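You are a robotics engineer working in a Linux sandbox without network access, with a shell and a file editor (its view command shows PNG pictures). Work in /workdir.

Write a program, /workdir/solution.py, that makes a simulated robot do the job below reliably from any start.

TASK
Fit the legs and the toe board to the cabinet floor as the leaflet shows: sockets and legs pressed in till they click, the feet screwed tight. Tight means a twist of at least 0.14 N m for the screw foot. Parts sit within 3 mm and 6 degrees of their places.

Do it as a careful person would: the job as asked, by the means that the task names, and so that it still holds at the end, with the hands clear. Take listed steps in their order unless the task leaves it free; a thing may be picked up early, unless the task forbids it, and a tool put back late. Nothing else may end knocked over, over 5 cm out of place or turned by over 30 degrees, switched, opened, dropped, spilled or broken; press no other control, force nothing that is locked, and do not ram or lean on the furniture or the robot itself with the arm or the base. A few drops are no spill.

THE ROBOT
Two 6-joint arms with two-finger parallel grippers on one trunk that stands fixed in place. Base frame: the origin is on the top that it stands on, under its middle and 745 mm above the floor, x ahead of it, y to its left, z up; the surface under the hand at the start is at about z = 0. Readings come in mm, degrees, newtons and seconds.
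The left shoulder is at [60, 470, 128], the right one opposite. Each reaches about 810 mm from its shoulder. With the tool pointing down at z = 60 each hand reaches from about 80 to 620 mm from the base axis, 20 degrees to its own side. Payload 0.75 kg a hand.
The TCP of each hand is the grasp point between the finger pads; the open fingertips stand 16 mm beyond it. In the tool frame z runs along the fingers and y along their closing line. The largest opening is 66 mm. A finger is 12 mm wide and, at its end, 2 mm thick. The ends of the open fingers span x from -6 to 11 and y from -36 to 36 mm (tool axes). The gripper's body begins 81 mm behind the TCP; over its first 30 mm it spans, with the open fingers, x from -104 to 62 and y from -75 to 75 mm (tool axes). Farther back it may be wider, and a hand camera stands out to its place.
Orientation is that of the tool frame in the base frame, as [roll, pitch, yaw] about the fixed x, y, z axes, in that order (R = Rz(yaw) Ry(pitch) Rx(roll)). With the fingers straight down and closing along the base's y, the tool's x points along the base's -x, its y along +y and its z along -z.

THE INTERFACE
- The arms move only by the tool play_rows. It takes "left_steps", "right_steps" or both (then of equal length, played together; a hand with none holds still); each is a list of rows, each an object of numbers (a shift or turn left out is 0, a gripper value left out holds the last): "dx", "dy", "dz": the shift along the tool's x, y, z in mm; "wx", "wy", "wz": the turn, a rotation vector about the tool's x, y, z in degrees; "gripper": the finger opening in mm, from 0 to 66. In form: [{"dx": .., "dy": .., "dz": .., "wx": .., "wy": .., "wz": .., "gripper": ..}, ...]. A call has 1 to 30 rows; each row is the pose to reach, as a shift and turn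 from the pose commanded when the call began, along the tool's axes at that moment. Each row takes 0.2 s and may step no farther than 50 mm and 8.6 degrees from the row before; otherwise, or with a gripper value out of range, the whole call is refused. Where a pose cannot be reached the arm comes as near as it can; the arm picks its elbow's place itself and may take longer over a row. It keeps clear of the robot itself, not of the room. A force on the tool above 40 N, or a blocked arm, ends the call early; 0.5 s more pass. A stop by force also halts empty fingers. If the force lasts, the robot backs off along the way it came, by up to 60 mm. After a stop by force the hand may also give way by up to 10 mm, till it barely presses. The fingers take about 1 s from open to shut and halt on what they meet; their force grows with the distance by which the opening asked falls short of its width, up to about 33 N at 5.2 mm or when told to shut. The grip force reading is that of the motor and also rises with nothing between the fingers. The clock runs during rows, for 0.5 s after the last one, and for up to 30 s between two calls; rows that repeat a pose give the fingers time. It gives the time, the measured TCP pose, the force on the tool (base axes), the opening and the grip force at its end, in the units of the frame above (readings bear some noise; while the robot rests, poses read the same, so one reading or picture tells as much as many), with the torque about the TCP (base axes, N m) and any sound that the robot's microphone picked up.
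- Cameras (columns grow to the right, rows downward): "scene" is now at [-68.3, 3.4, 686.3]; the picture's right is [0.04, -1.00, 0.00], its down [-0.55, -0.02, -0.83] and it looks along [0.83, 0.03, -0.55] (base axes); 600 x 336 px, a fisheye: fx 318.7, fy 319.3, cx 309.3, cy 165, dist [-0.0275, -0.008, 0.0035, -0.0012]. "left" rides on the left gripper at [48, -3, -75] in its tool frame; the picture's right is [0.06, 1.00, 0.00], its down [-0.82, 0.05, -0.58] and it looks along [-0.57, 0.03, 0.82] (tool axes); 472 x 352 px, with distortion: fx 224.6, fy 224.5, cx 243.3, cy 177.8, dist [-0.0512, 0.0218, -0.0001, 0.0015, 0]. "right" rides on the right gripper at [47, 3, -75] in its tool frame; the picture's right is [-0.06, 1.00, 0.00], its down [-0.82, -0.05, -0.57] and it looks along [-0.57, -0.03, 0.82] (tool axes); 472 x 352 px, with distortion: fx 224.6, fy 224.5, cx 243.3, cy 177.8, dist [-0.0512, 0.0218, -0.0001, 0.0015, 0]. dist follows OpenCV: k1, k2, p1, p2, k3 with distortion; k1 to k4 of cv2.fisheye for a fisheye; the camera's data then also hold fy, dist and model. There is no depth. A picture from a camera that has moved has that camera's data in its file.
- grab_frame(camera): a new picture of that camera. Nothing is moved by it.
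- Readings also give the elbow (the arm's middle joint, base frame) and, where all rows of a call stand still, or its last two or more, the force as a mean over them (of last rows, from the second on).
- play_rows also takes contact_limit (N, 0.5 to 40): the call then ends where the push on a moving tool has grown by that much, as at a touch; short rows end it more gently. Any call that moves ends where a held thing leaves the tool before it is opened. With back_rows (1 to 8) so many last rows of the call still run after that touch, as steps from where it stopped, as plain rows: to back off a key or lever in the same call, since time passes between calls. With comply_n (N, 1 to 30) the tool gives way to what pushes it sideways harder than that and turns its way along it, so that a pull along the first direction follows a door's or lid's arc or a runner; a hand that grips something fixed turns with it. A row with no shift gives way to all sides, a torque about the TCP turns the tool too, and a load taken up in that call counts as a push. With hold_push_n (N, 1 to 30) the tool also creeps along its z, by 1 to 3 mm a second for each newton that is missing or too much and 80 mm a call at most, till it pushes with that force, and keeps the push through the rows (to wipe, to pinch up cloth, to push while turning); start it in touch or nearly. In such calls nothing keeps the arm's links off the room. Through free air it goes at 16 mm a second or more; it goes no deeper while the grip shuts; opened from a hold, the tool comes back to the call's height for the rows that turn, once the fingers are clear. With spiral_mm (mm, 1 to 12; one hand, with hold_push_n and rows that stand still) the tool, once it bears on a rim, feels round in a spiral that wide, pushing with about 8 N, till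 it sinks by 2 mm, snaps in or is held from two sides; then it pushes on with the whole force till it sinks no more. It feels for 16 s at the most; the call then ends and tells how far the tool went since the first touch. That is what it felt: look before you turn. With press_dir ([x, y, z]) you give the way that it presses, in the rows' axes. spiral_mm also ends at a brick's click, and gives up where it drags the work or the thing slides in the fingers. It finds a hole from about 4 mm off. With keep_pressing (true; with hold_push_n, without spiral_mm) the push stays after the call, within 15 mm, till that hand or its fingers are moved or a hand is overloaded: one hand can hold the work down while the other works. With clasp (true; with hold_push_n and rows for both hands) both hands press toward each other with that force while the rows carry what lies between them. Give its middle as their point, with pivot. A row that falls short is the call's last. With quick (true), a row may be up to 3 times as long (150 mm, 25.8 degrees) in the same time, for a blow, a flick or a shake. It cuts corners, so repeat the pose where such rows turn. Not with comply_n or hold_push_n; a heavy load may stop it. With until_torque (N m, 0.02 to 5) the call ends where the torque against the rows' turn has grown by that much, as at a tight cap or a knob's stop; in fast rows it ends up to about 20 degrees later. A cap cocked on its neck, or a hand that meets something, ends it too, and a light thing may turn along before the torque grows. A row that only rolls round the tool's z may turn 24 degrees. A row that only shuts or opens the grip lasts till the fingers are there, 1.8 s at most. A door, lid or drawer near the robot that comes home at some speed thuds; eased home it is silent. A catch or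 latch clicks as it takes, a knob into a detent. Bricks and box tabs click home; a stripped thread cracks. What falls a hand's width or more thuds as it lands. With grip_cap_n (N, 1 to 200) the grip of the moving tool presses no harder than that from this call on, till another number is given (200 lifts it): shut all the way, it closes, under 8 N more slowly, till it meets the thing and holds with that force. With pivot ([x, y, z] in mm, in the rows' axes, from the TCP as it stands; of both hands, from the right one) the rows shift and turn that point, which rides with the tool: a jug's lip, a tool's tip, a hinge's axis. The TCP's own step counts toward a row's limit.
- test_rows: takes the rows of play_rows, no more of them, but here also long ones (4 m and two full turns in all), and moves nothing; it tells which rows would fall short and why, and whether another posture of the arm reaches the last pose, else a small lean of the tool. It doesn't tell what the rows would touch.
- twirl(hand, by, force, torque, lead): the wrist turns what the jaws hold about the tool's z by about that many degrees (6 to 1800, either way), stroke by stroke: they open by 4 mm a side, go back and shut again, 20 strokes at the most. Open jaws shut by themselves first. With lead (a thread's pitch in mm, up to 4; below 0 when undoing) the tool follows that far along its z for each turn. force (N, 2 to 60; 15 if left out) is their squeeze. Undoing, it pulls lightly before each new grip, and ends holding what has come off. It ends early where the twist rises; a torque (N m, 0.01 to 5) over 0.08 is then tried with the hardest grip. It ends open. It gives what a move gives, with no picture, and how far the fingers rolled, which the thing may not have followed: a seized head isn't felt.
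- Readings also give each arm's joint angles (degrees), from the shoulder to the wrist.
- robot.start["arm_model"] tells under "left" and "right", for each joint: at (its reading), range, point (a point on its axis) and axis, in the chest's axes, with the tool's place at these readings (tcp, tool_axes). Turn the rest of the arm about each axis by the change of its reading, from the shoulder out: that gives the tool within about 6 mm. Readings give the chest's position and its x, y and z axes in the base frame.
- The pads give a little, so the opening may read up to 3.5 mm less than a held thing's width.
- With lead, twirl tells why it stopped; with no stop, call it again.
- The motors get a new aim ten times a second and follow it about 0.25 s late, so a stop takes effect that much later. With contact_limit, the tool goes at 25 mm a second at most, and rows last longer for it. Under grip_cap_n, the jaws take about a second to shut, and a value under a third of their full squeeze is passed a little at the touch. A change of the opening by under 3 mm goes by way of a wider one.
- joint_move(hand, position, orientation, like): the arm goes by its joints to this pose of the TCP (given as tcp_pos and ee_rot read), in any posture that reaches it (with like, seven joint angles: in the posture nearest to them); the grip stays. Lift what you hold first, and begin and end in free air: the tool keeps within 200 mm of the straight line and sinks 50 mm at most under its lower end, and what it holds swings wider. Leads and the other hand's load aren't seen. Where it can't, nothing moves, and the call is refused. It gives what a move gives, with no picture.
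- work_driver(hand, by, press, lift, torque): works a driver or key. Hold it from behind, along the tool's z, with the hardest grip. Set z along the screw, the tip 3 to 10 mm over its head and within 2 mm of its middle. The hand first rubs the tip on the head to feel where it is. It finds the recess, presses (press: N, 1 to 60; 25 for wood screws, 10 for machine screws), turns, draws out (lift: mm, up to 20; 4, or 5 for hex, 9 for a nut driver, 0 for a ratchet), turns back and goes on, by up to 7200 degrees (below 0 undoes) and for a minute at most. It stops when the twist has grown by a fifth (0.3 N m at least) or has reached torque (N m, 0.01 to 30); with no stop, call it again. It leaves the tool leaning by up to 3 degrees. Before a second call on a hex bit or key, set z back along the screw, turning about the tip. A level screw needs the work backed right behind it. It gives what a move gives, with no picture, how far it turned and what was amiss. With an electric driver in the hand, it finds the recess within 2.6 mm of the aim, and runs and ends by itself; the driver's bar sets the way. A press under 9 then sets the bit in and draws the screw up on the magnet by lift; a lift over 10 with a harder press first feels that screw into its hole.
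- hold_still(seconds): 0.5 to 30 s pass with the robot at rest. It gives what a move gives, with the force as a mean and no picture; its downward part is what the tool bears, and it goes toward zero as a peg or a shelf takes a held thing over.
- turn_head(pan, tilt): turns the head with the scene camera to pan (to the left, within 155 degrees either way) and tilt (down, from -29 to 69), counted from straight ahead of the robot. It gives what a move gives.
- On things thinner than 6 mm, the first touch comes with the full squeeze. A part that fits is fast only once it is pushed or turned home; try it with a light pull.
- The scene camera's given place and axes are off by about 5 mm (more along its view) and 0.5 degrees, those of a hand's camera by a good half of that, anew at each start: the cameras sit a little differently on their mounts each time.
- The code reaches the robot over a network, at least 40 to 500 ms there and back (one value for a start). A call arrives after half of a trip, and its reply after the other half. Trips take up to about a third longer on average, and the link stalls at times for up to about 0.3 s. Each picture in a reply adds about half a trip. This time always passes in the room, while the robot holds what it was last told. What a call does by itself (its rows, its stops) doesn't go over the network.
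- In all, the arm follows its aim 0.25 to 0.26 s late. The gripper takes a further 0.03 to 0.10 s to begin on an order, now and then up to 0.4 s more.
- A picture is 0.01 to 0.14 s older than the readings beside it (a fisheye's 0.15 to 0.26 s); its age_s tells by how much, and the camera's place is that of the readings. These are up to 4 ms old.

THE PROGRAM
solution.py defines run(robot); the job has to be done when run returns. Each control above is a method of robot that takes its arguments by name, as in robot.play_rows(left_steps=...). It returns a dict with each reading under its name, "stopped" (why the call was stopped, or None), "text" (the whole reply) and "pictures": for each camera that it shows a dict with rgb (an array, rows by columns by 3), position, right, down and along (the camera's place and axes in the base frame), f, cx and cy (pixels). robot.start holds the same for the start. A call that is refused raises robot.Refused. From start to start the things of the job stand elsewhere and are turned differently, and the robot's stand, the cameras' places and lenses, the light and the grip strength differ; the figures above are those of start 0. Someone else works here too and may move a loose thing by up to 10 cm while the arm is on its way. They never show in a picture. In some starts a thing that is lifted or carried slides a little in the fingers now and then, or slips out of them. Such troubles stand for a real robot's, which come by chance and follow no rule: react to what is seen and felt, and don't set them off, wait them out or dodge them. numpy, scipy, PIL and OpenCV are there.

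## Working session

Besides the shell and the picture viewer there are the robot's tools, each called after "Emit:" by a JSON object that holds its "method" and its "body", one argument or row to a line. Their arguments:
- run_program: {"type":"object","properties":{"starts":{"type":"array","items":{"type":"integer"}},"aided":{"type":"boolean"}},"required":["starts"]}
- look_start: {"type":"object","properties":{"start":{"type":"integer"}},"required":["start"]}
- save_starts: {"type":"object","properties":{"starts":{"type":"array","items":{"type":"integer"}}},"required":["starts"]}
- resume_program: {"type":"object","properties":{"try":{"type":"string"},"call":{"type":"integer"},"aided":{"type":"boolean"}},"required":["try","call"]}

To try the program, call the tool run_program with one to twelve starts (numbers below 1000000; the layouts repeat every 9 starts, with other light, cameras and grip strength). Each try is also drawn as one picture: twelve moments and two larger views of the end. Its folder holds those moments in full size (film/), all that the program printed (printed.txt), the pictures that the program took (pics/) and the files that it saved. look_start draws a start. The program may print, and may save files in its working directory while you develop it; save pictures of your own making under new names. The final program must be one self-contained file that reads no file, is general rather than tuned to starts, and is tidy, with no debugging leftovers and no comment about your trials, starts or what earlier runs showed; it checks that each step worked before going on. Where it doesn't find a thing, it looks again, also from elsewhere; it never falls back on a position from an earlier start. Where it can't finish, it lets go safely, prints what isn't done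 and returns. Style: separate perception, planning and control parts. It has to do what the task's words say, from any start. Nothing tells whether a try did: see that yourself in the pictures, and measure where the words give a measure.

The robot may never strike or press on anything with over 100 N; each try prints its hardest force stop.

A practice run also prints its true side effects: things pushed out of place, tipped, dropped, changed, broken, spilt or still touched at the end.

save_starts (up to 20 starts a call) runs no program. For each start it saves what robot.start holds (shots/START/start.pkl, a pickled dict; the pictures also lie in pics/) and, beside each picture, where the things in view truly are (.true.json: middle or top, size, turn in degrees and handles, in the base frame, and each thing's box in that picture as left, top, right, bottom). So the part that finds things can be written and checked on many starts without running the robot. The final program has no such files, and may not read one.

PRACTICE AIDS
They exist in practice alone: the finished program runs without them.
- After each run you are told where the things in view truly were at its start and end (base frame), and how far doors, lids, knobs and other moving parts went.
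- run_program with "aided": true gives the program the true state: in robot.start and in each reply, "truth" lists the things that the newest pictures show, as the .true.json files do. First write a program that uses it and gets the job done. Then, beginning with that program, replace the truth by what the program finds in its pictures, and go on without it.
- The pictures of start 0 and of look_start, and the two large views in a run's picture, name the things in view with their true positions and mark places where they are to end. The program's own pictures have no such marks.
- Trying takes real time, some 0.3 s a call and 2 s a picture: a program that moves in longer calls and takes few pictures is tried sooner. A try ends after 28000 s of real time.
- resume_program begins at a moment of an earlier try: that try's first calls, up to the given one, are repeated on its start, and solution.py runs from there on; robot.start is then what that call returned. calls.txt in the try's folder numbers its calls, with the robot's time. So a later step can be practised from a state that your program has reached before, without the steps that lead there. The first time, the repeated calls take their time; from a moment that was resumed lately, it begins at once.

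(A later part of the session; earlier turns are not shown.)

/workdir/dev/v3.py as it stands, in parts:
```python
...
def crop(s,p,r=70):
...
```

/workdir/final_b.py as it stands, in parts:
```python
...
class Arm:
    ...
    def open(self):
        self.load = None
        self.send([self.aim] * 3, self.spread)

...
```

```bash
cd /workdir; cat src/i_skills.py | sed -n 250,470p; cat src/j_job.py
```

```text
    def put_down(self, arm, target):
        """Sets the held part on a flat top."""
        part = arm.load
        self.go(arm, shifted(target, HANDLING[part.kind].slide * UP) @ inverse(arm.hold))
        self.inspect(arm)
        goal = self.placing(arm, target)
        arm.glide(shifted(goal, 4 * UP), 5)
        arm.bear(shifted(goal, -1.0 * UP), 1.0, 4)
        if part.p[2] > target[2, 3] + 1.5:
            arm.bear(shifted(goal, -2.0 * UP), 3.0)
        rest = shifted(target, (part.p - target[:3, 3]) * [1, 1, 0])
        self.release(arm)
        part.T = settled(part.kind, rest)
        self.expect(arm, part, resting_doubt(part.kind, part.T, 3))

    def free_hand(self, arm):
        """Sets down what a hand still holds, and draws the hand up, open."""
        part = arm.load
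        if part is not None and arm.opening < EMPTY:
            self.scene.forget(part)
        elif part in self.scene.free() and not arm.heard(*CLICKS):
            with contextlib.suppress(Trouble):
                arm.glide(shifted(arm.T, 15 * UP))
            with contextlib.suppress(Trouble):
                self.put_down(arm, self.planner.resting_place(arm.hand, part, Grasp(inverse(arm.hold), arm.spread)))
            if arm.load is not None:
                depth = next((d for d in range(0, 400, 2) if clearance(part.skin - d * UP, 0, self.scene.things(part)) < 2), 0)
                with contextlib.suppress(Trouble):
                    arm.glide(shifted(arm.T, -depth * UP), 6)
                self.scene.forget(part)
        if arm.opening < arm.spread - 3:
            arm.load = None
            arm.relax()
            arm.open()
        with contextlib.suppress(Trouble):
            arm.glide(shifted(arm.T, 35 * UP))

    def free_hands(self):
        for arm in self.arms.values():
            if arm.hand not in self.parked:
                self.free_hand(arm)

    # ----- putting in -----

    def hover(self, arm, T, hosts):
        self.go(arm, T @ inverse(arm.hold))
        if not self.inspect(arm, hosts):
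            raise Trouble(f"the {arm.load.kind} is not to be seen in the fingers")

    def feel_in(self, arm, target, hosts):
        """Brings the held part over its seat and lowers it, a little to each side in turn, till it enters."""
        part, handling = arm.load, HANDLING[arm.load.kind]
        toward = rot_z(math.atan2(*(target[:3, 3] - arm.chain.shoulder)[1::-1]))
        for attempt, offset in enumerate([(0, 0)] * 3 + [(1.5, 0), (-1.5, 0), (0, 1.5), (0, -1.5), (2.8, 0), (-2.8, 0)]):
            if attempt in (0, 2, 5):
                self.hover(arm, shifted(target, (handling.entry + handling.slide) * UP), hosts)
            goal = self.placing(arm, shifted(lined_up(target, hosts), toward @ [*offset, 0]))
            ready = shifted(goal, (handling.entry + 3) * UP)
            arm.glide(ready, 5)
            arm.settle(ready, 0.9, 2.0, apply(arm.hold, handling.tip * UP))
            arm.bear(shifted(goal, (handling.entry - 6) * UP), 2, 4)
            if part.p[2] - target[2, 3] < handling.entry - 1.8 or arm.heard(*CLICKS):
                return
            arm.glide(shifted(ready, 6 * UP), 5, rest=0)
        raise Trouble(f"the {part.kind} does not go in")

    def slide_in(self, arm, target, hosts):
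        """Sets the board on the channels' low outer walls and slides it to the high inner ones, where it drops in."""
        part, entry, slide = arm.load, HANDLING["board"].entry, HANDLING["board"].slide

        def at(across, height):
            return shifted(lined_up(target, hosts), self.scene.frame[:3, :3] @ [across, 0, entry + height]) @ inverse(arm.hold)

        for inward in (4, 5.5, 3, 7):
            self.hover(arm, at(-4, slide) @ arm.hold, hosts)
            arm.glide(at(-4, 6), 5)
            arm.settle(at(-4, 6), 1.5, 3.0, arm.hold[:3, 3])
            arm.bear(at(-4, -1), 1)
            corners = [at(-4, -3), at(inward, -4), at(inward - 1, -11), at(0, -16)]
            arm.follow([q for a, b in zip(corners, corners[1:]) for q in arm.line(a, b, 2)], force=np.zeros(3))
            if part.p[2] - target[2, 3] < entry - 5:
                return
            arm.glide(at(-2, slide), 5)
        raise Trouble("the board does not go in")

    def steer(self, arm, target):
        """Turns and shifts a held part that has entered its seat till it is right over the target."""
        start = arm.T @ arm.hold
        twist = gap(target, start) * [1, 1, 0, 1, 1, 1]
        count = 2 + int(np.linalg.norm(twist[3:]) / 0.08)
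        poses = [nudged(start, twist * (i + 1) / count) @ inverse(arm.hold) for i in range(count)]
        arm.follow(arm.postures(poses), force=np.zeros(3))

    def press(self, arm, goal):
        """Presses the held part down, harder and harder till it clicks. Tells whether it did."""
        trim = np.zeros(3)
        for push in (3, 8, 14, 20, 26, 31, 34):
            if arm.heard(*CLICKS):
                break
            arm.bear(shifted(goal, trim), push)
            trim -= (apply(arm.T, PAD) - apply(goal, PAD)) * [0.8, 0.8, 0]
            trim *= MOST_TRIM / max(np.linalg.norm(trim), MOST_TRIM)
        return arm.heard(*CLICKS)

    def lower(self, arm, goal):
        """Slides the held part down to the goal."""
        trim, depth = np.zeros(3), max((arm.T - goal)[2, 3], 0)
        for height in np.linspace(depth, 0, 2 + int(depth / 14))[1:]:
            arm.bear(shifted(goal, trim + height * UP), 1.0)
            trim -= (apply(arm.T, PAD) - apply(goal, PAD)) * [0.5, 0.5, 0]
        for push in (3, 6, 12):
            if (arm.T - goal)[2, 3] > 2.5:
                arm.bear(shifted(goal, trim), push)

    def bring_home(self, arm, target, hole):
        """Pushes a held part that has entered its seat to the target, lets go and looks at it."""
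        part, scene, goal = arm.load, self.scene, target @ inverse(arm.hold)
        if part.kind not in CLICKING:
            self.lower(arm, goal)
        elif self.press(arm, goal):
            scene.fitted[part.kind, hole], arm.hold = part, inverse(arm.T) @ target
        self.release(arm)
        part.T = pose((*target[:2, 3], max(target[2, 3], part.p[2] - 2)), target[:3, :3])
        self.expect(arm, part, spread(1.5, (1.5, 1.5, 0 if part.kind in ROUND else 4)))
        if part in scene.loose() and part.p[2] - target[2, 3] > (1.8 if part.kind in CLICKING else 3):
            raise Trouble(f"the {part.kind} stands too high")
        scene.fitted[part.kind, hole] = part

    def put_in(self, arm, target, hole):
        kind = arm.load.kind
        hosts = self.scene.hosts(kind, hole)
        if kind == "board":
            self.slide_in(arm, target, hosts)
            target = lined_up(target, hosts)
        else:
            self.feel_in(arm, target, hosts)
        self.bring_home(arm, target, hole)

    def reseat(self, part, seat, hole):
        """Grips a part that has entered its seat, and brings it home."""
        move = self.planner.nudge(part, seat)
        arm = self.take_hold(move)
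        self.steer(arm, move.target)
        self.bring_home(arm, move.target, hole)

    # ----- screwing -----

    def sweep(self, arm, centre, tilt, start, end, sink=0.0, force=None):
        """Swings the tool round an upright axis through the centre, so slowly that the heavy joints keep up."""
        shares = np.linspace(0, 1, 100)
        path = arm.postures([leaning(centre - sink * share * UP, start + (end - start) * share, tilt) for share in shares])
        pace = np.abs(np.diff(path[:, :3], axis=0)).max(1) / math.radians(4.0 if force is None else 2.0)
        rows = np.cumsum(np.r_[0, np.maximum(pace, abs(end - start) * shares[1] / math.radians(7.8))])
        count = math.ceil(rows[-1] + 1e-6)
        arm.follow(path[np.searchsorted(rows, np.r_[1:count, count - 0.3, count] * rows[-1] / count - 1e-9)], force=force)

    def grip_foot(self, arm, T):
        arm.settle(T, 2.0, 2.5, tries=3)
        arm.shut()
        if abs(arm.opening - FOOT_WIDTH) > 5:
            raise Trouble(f"the fingers shut to {arm.opening:.0f} mm on the foot")

    def spin(self, arm, centre, tilt, start, end, angle):
        """Turns the foot by an angle in long strokes under a light push, down to the centre. The tool begins and ends at end."""
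        while angle > 0.2:
            span, here = min(start - end, angle), centre + PITCH * angle / (2 * math.pi) * UP
            self.sweep(arm, here, tilt, end, end + span)
            self.grip_foot(arm, leaning(here, end + span, tilt))
            self.sweep(arm, here, tilt, end + span, end, PITCH * span / (2 * math.pi), -SPINNING * UP)
            arm.relax()
            arm.open()
            angle -= span

    def wrench(self, arm, path, gripping=True):
        """One short stroke under a hard push, or the same motion with open fingers, and back. Gives the twist at its end."""
        if gripping:
            self.grip_foot(arm, arm.chain.tool(path[0]))
        arm.wrench(path, TIGHTENING * gripping)
        twist = arm.twist()
        if gripping:
            arm.relax()
            arm.open()
        arm.follow(path[::-1])
        return twist

    def tighten(self, arm, centre, angle):
        """Turns the foot by an angle and on, in short strokes, till its twist is felt twice running. Tells whether it was."""
        path, felt = short_stroke(arm.chain, centre), []
        self.go(arm, shifted(arm.chain.tool(path[0]), OVER_FOOT * UP))
        arm.glide(arm.chain.tool(path[0]), 6)
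        slack = np.mean([self.wrench(arm, path, False) for _ in range(2)])
        while angle > -OVERTURN[int(felt[-2:] != [True, True])]:
            felt.append(bool(self.wrench(arm, path) > slack + FELT))
            angle -= np.ptp(SHORT_STROKE)
        arm.glide(shifted(arm.T, OVER_FOOT * UP), rest=2)
        return any(felt[-3:])

    def screw(self, foot, seat):
        """Spins a foot down its thread and tightens it."""
        hand, tilt, start, end = self.planner.strokes(foot, seat)
        arm, handling = self.use(hand), HANDLING["foot"]
        down = shifted(seat, (TIGHT_SEAT - handling.seat) * UP)
        heights = [shifted(down, turns * PITCH * UP) for turns in range(4)]
        self.go(arm, leaning(apply(seat, (handling.pinch + OVER_FOOT) * UP), end + 0.35, tilt), handling.opening)
        if not self.spot(arm, foot, spread(2, (1.5, 1.5, 0)), heights):
            self.scene.forget(foot)
            raise Trouble("the foot is not to be seen on its leg")
        turns, centre = max(foot.p[2] - down[2, 3], 0) / PITCH, apply(down, handling.pinch * UP)
        left, last_bit = (2 * math.pi * TURNS, 0.4) if turns > TURNS - 0.5 else (2 * math.pi * turns, 2.0)
        arm.glide(leaning(centre + PITCH * turns * UP, end + 0.35, tilt), 6)
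        self.sweep(arm, centre + PITCH * turns * UP, tilt, end + 0.35, end)
        self.spin(arm, centre, tilt, start, end, left - last_bit)
        self.sweep(arm, centre, tilt, end, end + 0.35)
        arm.glide(shifted(arm.T, OVER_FOOT * UP))
        foot.T = down
        tight = self.tighten(arm, centre, min(left, last_bit))
        if not self.spot(arm, foot, spread(2, (1.5, 1.5, 0)), heights) or foot.p[2] > down[2, 3] + 1.8:
            raise Trouble("the foot is not seen to be down on its leg")
        if not tight:
            raise Trouble("the foot is not felt to be tight")


# ======================================================================================
# The job, in the leaflet's order
# ======================================================================================

STEPS = ([("fit", kind, hole) for kind in ("socket", "leg", "clip") for hole in PLACES[kind]]
         + [("tighten", "foot", hole) for hole in PLACES["foot"]] + [("fit", "board", 0)]
         + [("align", kind, hole) for kind in ("foot", "board") for hole in PLACES[kind]])
CORNERS = ("near left", "near right", "far left", "far right")
ATTEMPTS = 5
ALLOWED = (3.0, 6.0)  # mm and degrees that a part may be off its place
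# How far off a part is left without a nudge: mm across the panel, along it and up, and degrees.
WANTED = {"clip": (2.2, 2.2, 2.2, 2.2), "foot": (1.6, 1.6, 2.2, 6.0), "board": (2.8, 1.1, 2.0, 6.0)}


class Job:
    def __init__(self, robot):
        self.worker = Worker(robot)
        self.scene, self.planner = self.worker.scene, self.worker.planner
        self.troubled = False

    def prepare(self):
        self.worker.survey()
        for hand in ("left", "right"):
            self.worker.calibrate(hand)
        if self.scene.missing():
            self.worker.take_stock()

    def fit(self, kind, hole):
        worker, scene = self.worker, self.scene
        seat = scene.seat(kind, hole)
        for _ in range(7):
            if (kind, hole) in scene.fitted:
                return
            entered = [part for part in scene.loose() if part.kind == kind and half_in(part, seat)]
            if entered:
                worker.reseat(entered[0], seat, hole)
            else:
                for near in NEAR_HOLES if kind == "board" else ():
                    self.align("clip", near)
                move = self.planner.next_move(kind, seat)
                arm = worker.pick(move)
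                if move.last:
                    worker.put_in(arm, move.target, hole)
                else:
                    worker.put_down(arm, move.target)
        raise Trouble(f"the {kind} does not get to its place")

    def tighten(self, kind, hole):
        self.fit(kind, hole)
        self.worker.screw(self.scene.fitted[kind, hole], self.scene.seat(kind, hole))

    def align(self, kind, hole):
        """Looks at a fitted part and shifts it till it sits well."""
        part, seat = self.scene.fitted[kind, hole], self.scene.seat(kind, hole)
        for tries_left in (3, 2, 1, 0):
            self.worker.regard(part)
            off = misplacement(part, seat)
            if (off < WANTED[kind]).all():
                return
            if tries_left:
                self.worker.reseat(part, seat, hole)
        if np.linalg.norm(off[:3]) > ALLOWED[0] or off[3] > ALLOWED[1]:
            raise Trouble(f"the {kind} is {np.linalg.norm(off[:3]):.1f} mm and {off[3]:.1f} degrees off its place")

    def attempt(self, step, *arguments):
        """Does a step; after a trouble it frees the hands, takes stock and tries again. Tells whether it is done."""
        for _ in range(ATTEMPTS):
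            try:
                if self.troubled:
                    self.worker.free_hands()
                    if arguments:
                        self.worker.take_stock()
                    self.troubled = False
                step(*arguments)
                return True
            except (Trouble, np.linalg.LinAlgError) as trouble:
                print(f"trouble: {trouble}")
                self.troubled = True
        return False

    def stand_clear(self):
        for arm in self.worker.arms.values():
            self.worker.park(arm)

    def run(self, steps=STEPS):
        undone = list(steps)
        if self.attempt(self.prepare):
            for verb, kind, hole in steps:
                if self.attempt(getattr(self, verb), kind, hole):
                    undone.remove((verb, kind, hole))
                elif (kind, hole) not in self.scene.fitted:
                    break
        self.attempt(self.stand_clear)
        faults = [f"{verb} the {kind}" + (f" at the {CORNERS[hole]}" if kind != "board" else "") for verb, kind, hole in undone]
        if any(arm.popped for arm in self.worker.arms.values()):
            faults.append("a part was heard to pop out of its catch again")
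        print("not done: " + "; ".join(faults) if faults else "done: sockets, legs, clips, feet and toe board are fitted")


def run(robot):
    Job(robot).run()
```

View /workdir/m.png

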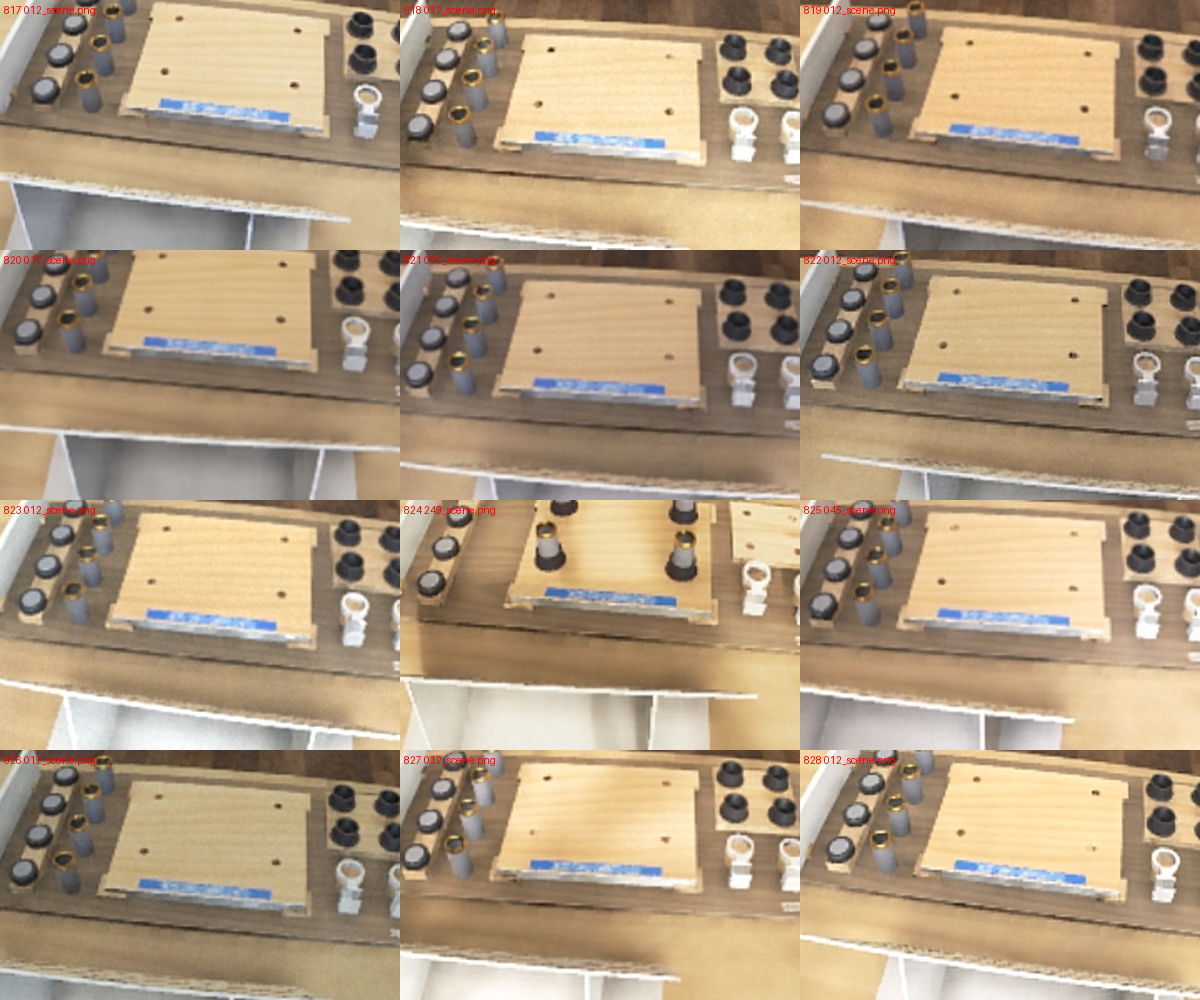

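```bash
cd /workdir; ls runs/031_start824/pics | grep png | tr '\n' ' '; echo; sed -n 205,262p runs/031_start824/calls.txt | tr '\n' ';'; python3 - <<'E'
from PIL import Image, ImageDraw
import glob,os
ds=sorted(glob.glob('runs/031_*'))
W,H=400,250
m=Image.new('RGB',(W*3,H*4))
for i,d in enumerate(ds):
    f=sorted(glob.glob(d+'/film/*.png'))[-1]
    im=Image.open(f).convert('RGB')
    w,h=im.size
    im=im.crop((int(w*.3),int(h*.12),int(w*.75),int(h*.62))).resize((W,H),Image.LANCZOS)
    ImageDraw.Draw(im).text((4,4),d[-3:]+' '+os.path.basename(f),fill=(255,0,0))
    m.paste(im,((i%3)*W,(i//3)*H))
m.save('m.png')
fs=[f for f in sorted(glob.glob('runs/031_start824/pics/*.png')) if 215<=int(os.path.basename(f)[:3])<=275]
W,H=400,298
m=Image.new('RGB',(W*3,H*((len(fs)+2)//3)))
for i,f in enumerate(fs):
    im=Image.open(f).convert('RGB').resize((W,H),Image.LANCZOS)
    ImageDraw.Draw(im).text((4,4),os.path.basename(f),fill=(255,0,0))
    m.paste(im,((i%3)*W,(i//3)*H))
m.save('m2.png')
E
```

```text
000_left.png 000_right.png 000_scene.png 009_scene.png 012_scene.png 015_left.png 017_left.png 020_left.png 022_left.png 026_right.png 029_right.png 031_right.png 034_right.png 036_right.png 044_right.png 051_right.png 056_left.png 063_left.png 080_left.png 084_right.png 092_right.png 099_right.png 103_left.png 110_left.png 120_left.png 124_right.png 131_right.png 142_right.png 144_right.png 151_right.png 161_right.png 165_left.png 172_left.png 180_left.png 183_left.png 188_left.png 196_left.png 198_left.png 205_left.png 217_left.png 219_left.png 224_left.png 232_left.png 236_right.png 249_scene.png 251_right.png 254_right.png 260_right.png 266_right.png 270_left.png 278_left.png 289_left.png 292_right.png 299_right.png 309_right.png 313_left.png 319_left.png 331_left.png 334_right.png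 473_right.png 477_left.png 483_left.png 490_left.png 493_right.png 591_right.png 594_left.png 599_left.png 611_left.png 613_left.png 714_left.png 716_left.png 721_left.png 728_left.png 730_left.png 801_left.png 803_left.png 805_left.png 809_right.png 817_right.png 819_right.png 822_left.png 828_left.png 836_left.png 838_left.png 840_left.png 842_left.png 844_left.png 846_left.png 848_left.png 856_left.png 859_left.png 
205 352.7 s play_rows;206 354.9 s play_rows;207 356.5 s play_rows;208 357.3 s joint_move;209 361.9 s play_rows;210 363.1 s turn_head;211 364.2 s hold_still;212 364.3 s grab_frame;213 380.8 s play_rows;214 380.9 s grab_frame;215 386.6 s play_rows;216 386.8 s grab_frame;217 388.4 s play_rows;218 389.4 s play_rows;219 391.0 s play_rows;220 392.5 s play_rows;221 397.1 s play_rows;222 397.2 s grab_frame;223 399.5 s play_rows;224 401.2 s play_rows;225 402.6 s play_rows;226 404.2 s play_rows;227 406.0 s play_rows;228 406.1 s grab_frame;229 412.1 s play_rows;230 417.2 s play_rows;231 417.3 s grab_frame;232 419.0 s play_rows;233 420.8 s play_rows;234 422.6 s play_rows;235 423.6 s play_rows;236 425.3 s play_rows;237 426.7 s play_rows;238 429.8 s play_rows;239 429.9 s grab_frame;240 432.1 s play_rows;241 433.1 s play_rows;242 434.7 s play_rows;243 436.1 s play_rows;244 437.6 s play_rows;245 439.0 s play_rows;246 440.4 s play_rows;247 442.0 s play_rows;248 443.9 s play_rows;249 443.9 s grab_frame;250 450.3 s play_rows;251 454.5 s play_rows;252 454.6 s grab_frame;253 456.3 s play_rows;254 457.3 s play_rows;255 459.4 s play_rows;256 460.8 s play_rows;257 464.1 s play_rows;258 464.2 s grab_frame;259 466.3 s play_rows;260 467.3 s play_rows;261 469.0 s play_rows;262 470.4 s play_rows;
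```

View /workdir/m.png

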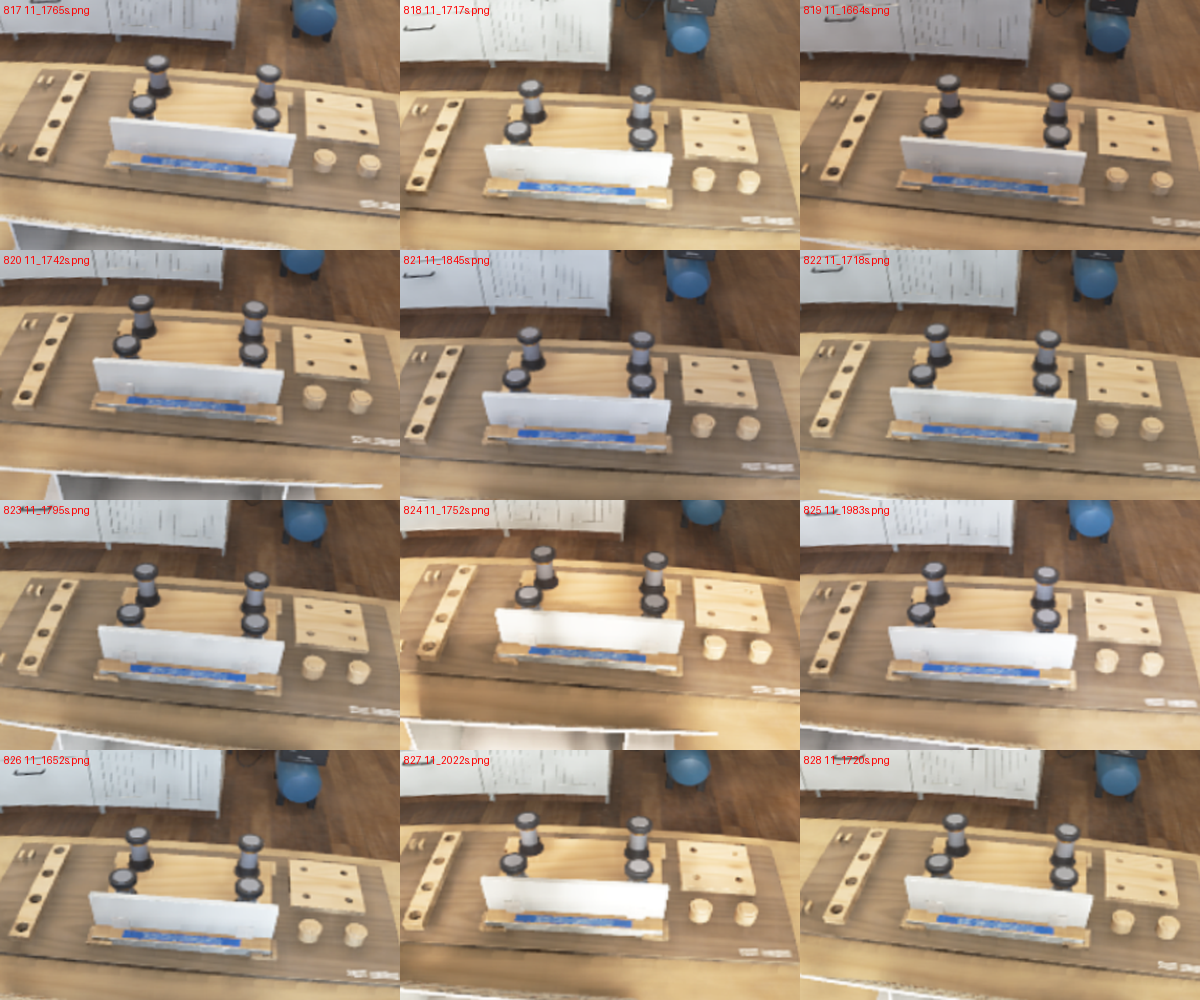

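View /workdir/m2.png

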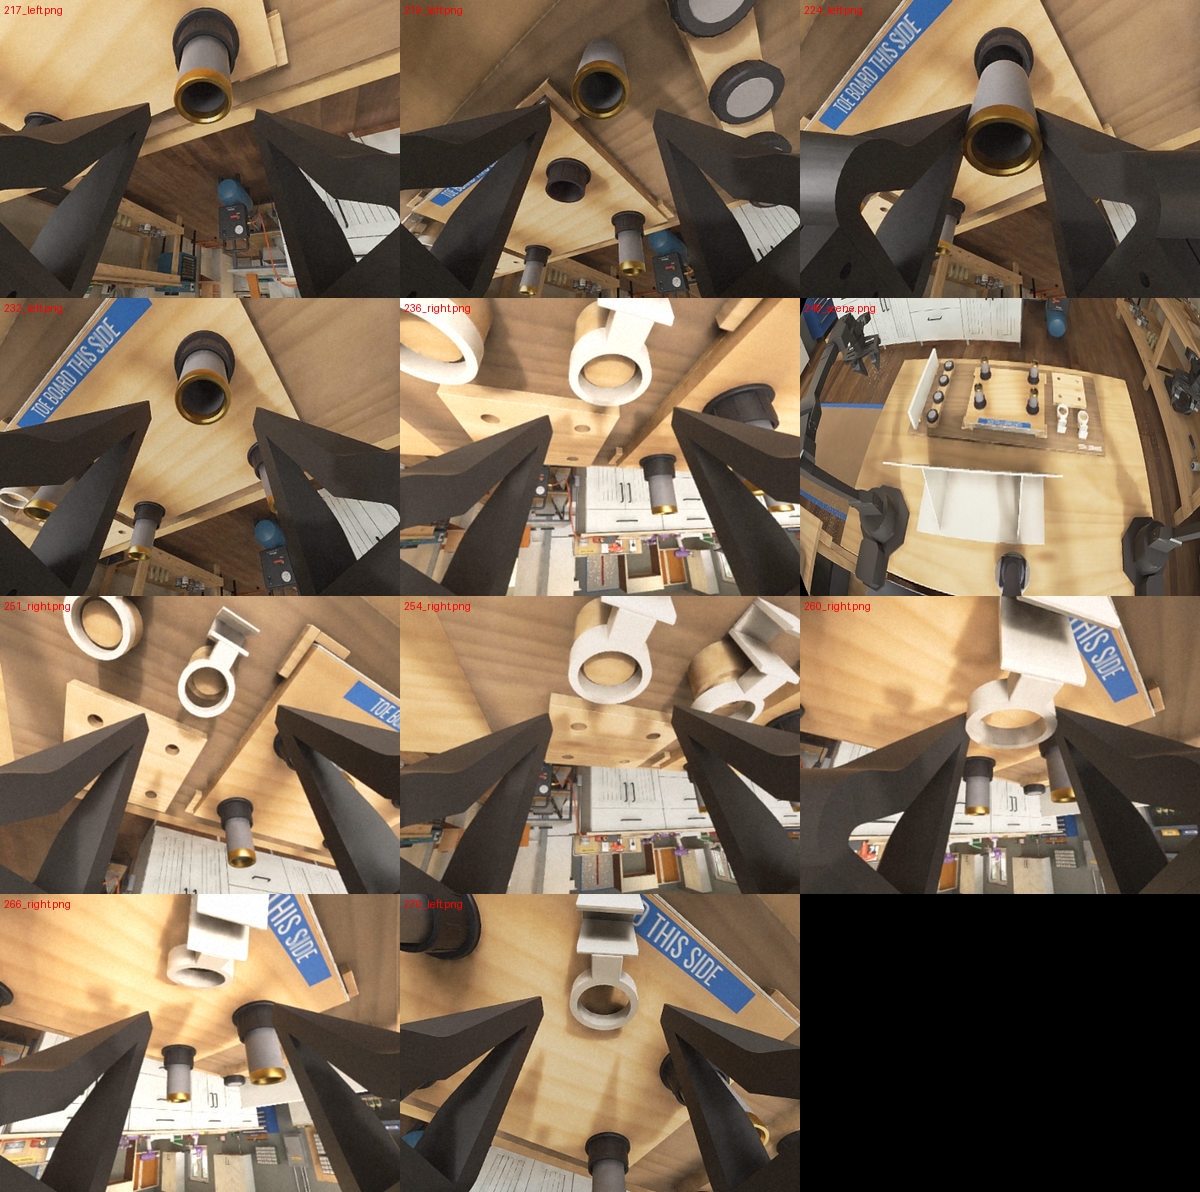

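```bash
cd /workdir; for s in 826 825 827; do echo "== $s (time of picture: moves since the last picture)"; awk '{ if ($4=="grab_frame") { if (n>25) printf "%d:%d ", $2, n; n=0 } else n++ }' runs/031_start$s/calls.txt; echo; grep -n turn_head runs/031_start$s/calls.txt | cut -d: -f2 | tr '\n' ';'; echo; done; cat src/*.py | cmp - solution.py && echo "solution.py is the tidy build"; grep -n "^import\|^from" solution.py
```

```text
== 826 (time of picture: moves since the last picture)
754:125 1043:94 1334:96 1555:64 
5 10.1 s turn_head;8 12.7 s turn_head;
== 825 (time of picture: moves since the last picture)
1011:136 1321:93 1640:100 1873:66 
5 10.2 s turn_head;8 13.4 s turn_head;11 18.2 s turn_head;14 22.1 s turn_head;35 66.5 s turn_head;
== 827 (time of picture: moves since the last picture)
947:134 1287:94 1599:95 1847:64 
5 11.5 s turn_head;8 15.2 s turn_head;
solution.py is the tidy build
6:import contextlib
7:import itertools
8:import math
9:import typing
11:import cv2
12:import numpy as np
13:from scipy.spatial.transform import Rotation
```

```bash
cd /workdir; for d in runs/031_*; do cmp -s solution.py $d/solution.py && echo -n "same "; done; echo; python3 -m py_compile solution.py && echo compiles; grep -c "^done" runs/031_*/printed.txt | tr '\n' ' '; echo; grep -h "^trouble\|^not done" runs/031_*/printed.txt
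```

```text
same same same same same same same same same same same same 
compiles
runs/031_start817/printed.txt:1 runs/031_start818/printed.txt:1 runs/031_start819/printed.txt:1 runs/031_start820/printed.txt:1 runs/031_start821/printed.txt:1 runs/031_start822/printed.txt:1 runs/031_start823/printed.txt:1 runs/031_start824/printed.txt:1 runs/031_start825/printed.txt:1 runs/031_start826/printed.txt:1 runs/031_start827/printed.txt:1 runs/031_start828/printed.txt:1 
trouble: the right arm stopped in row 4 (right hand): the held thing left the tool; the commanded pose is now the measured one
```

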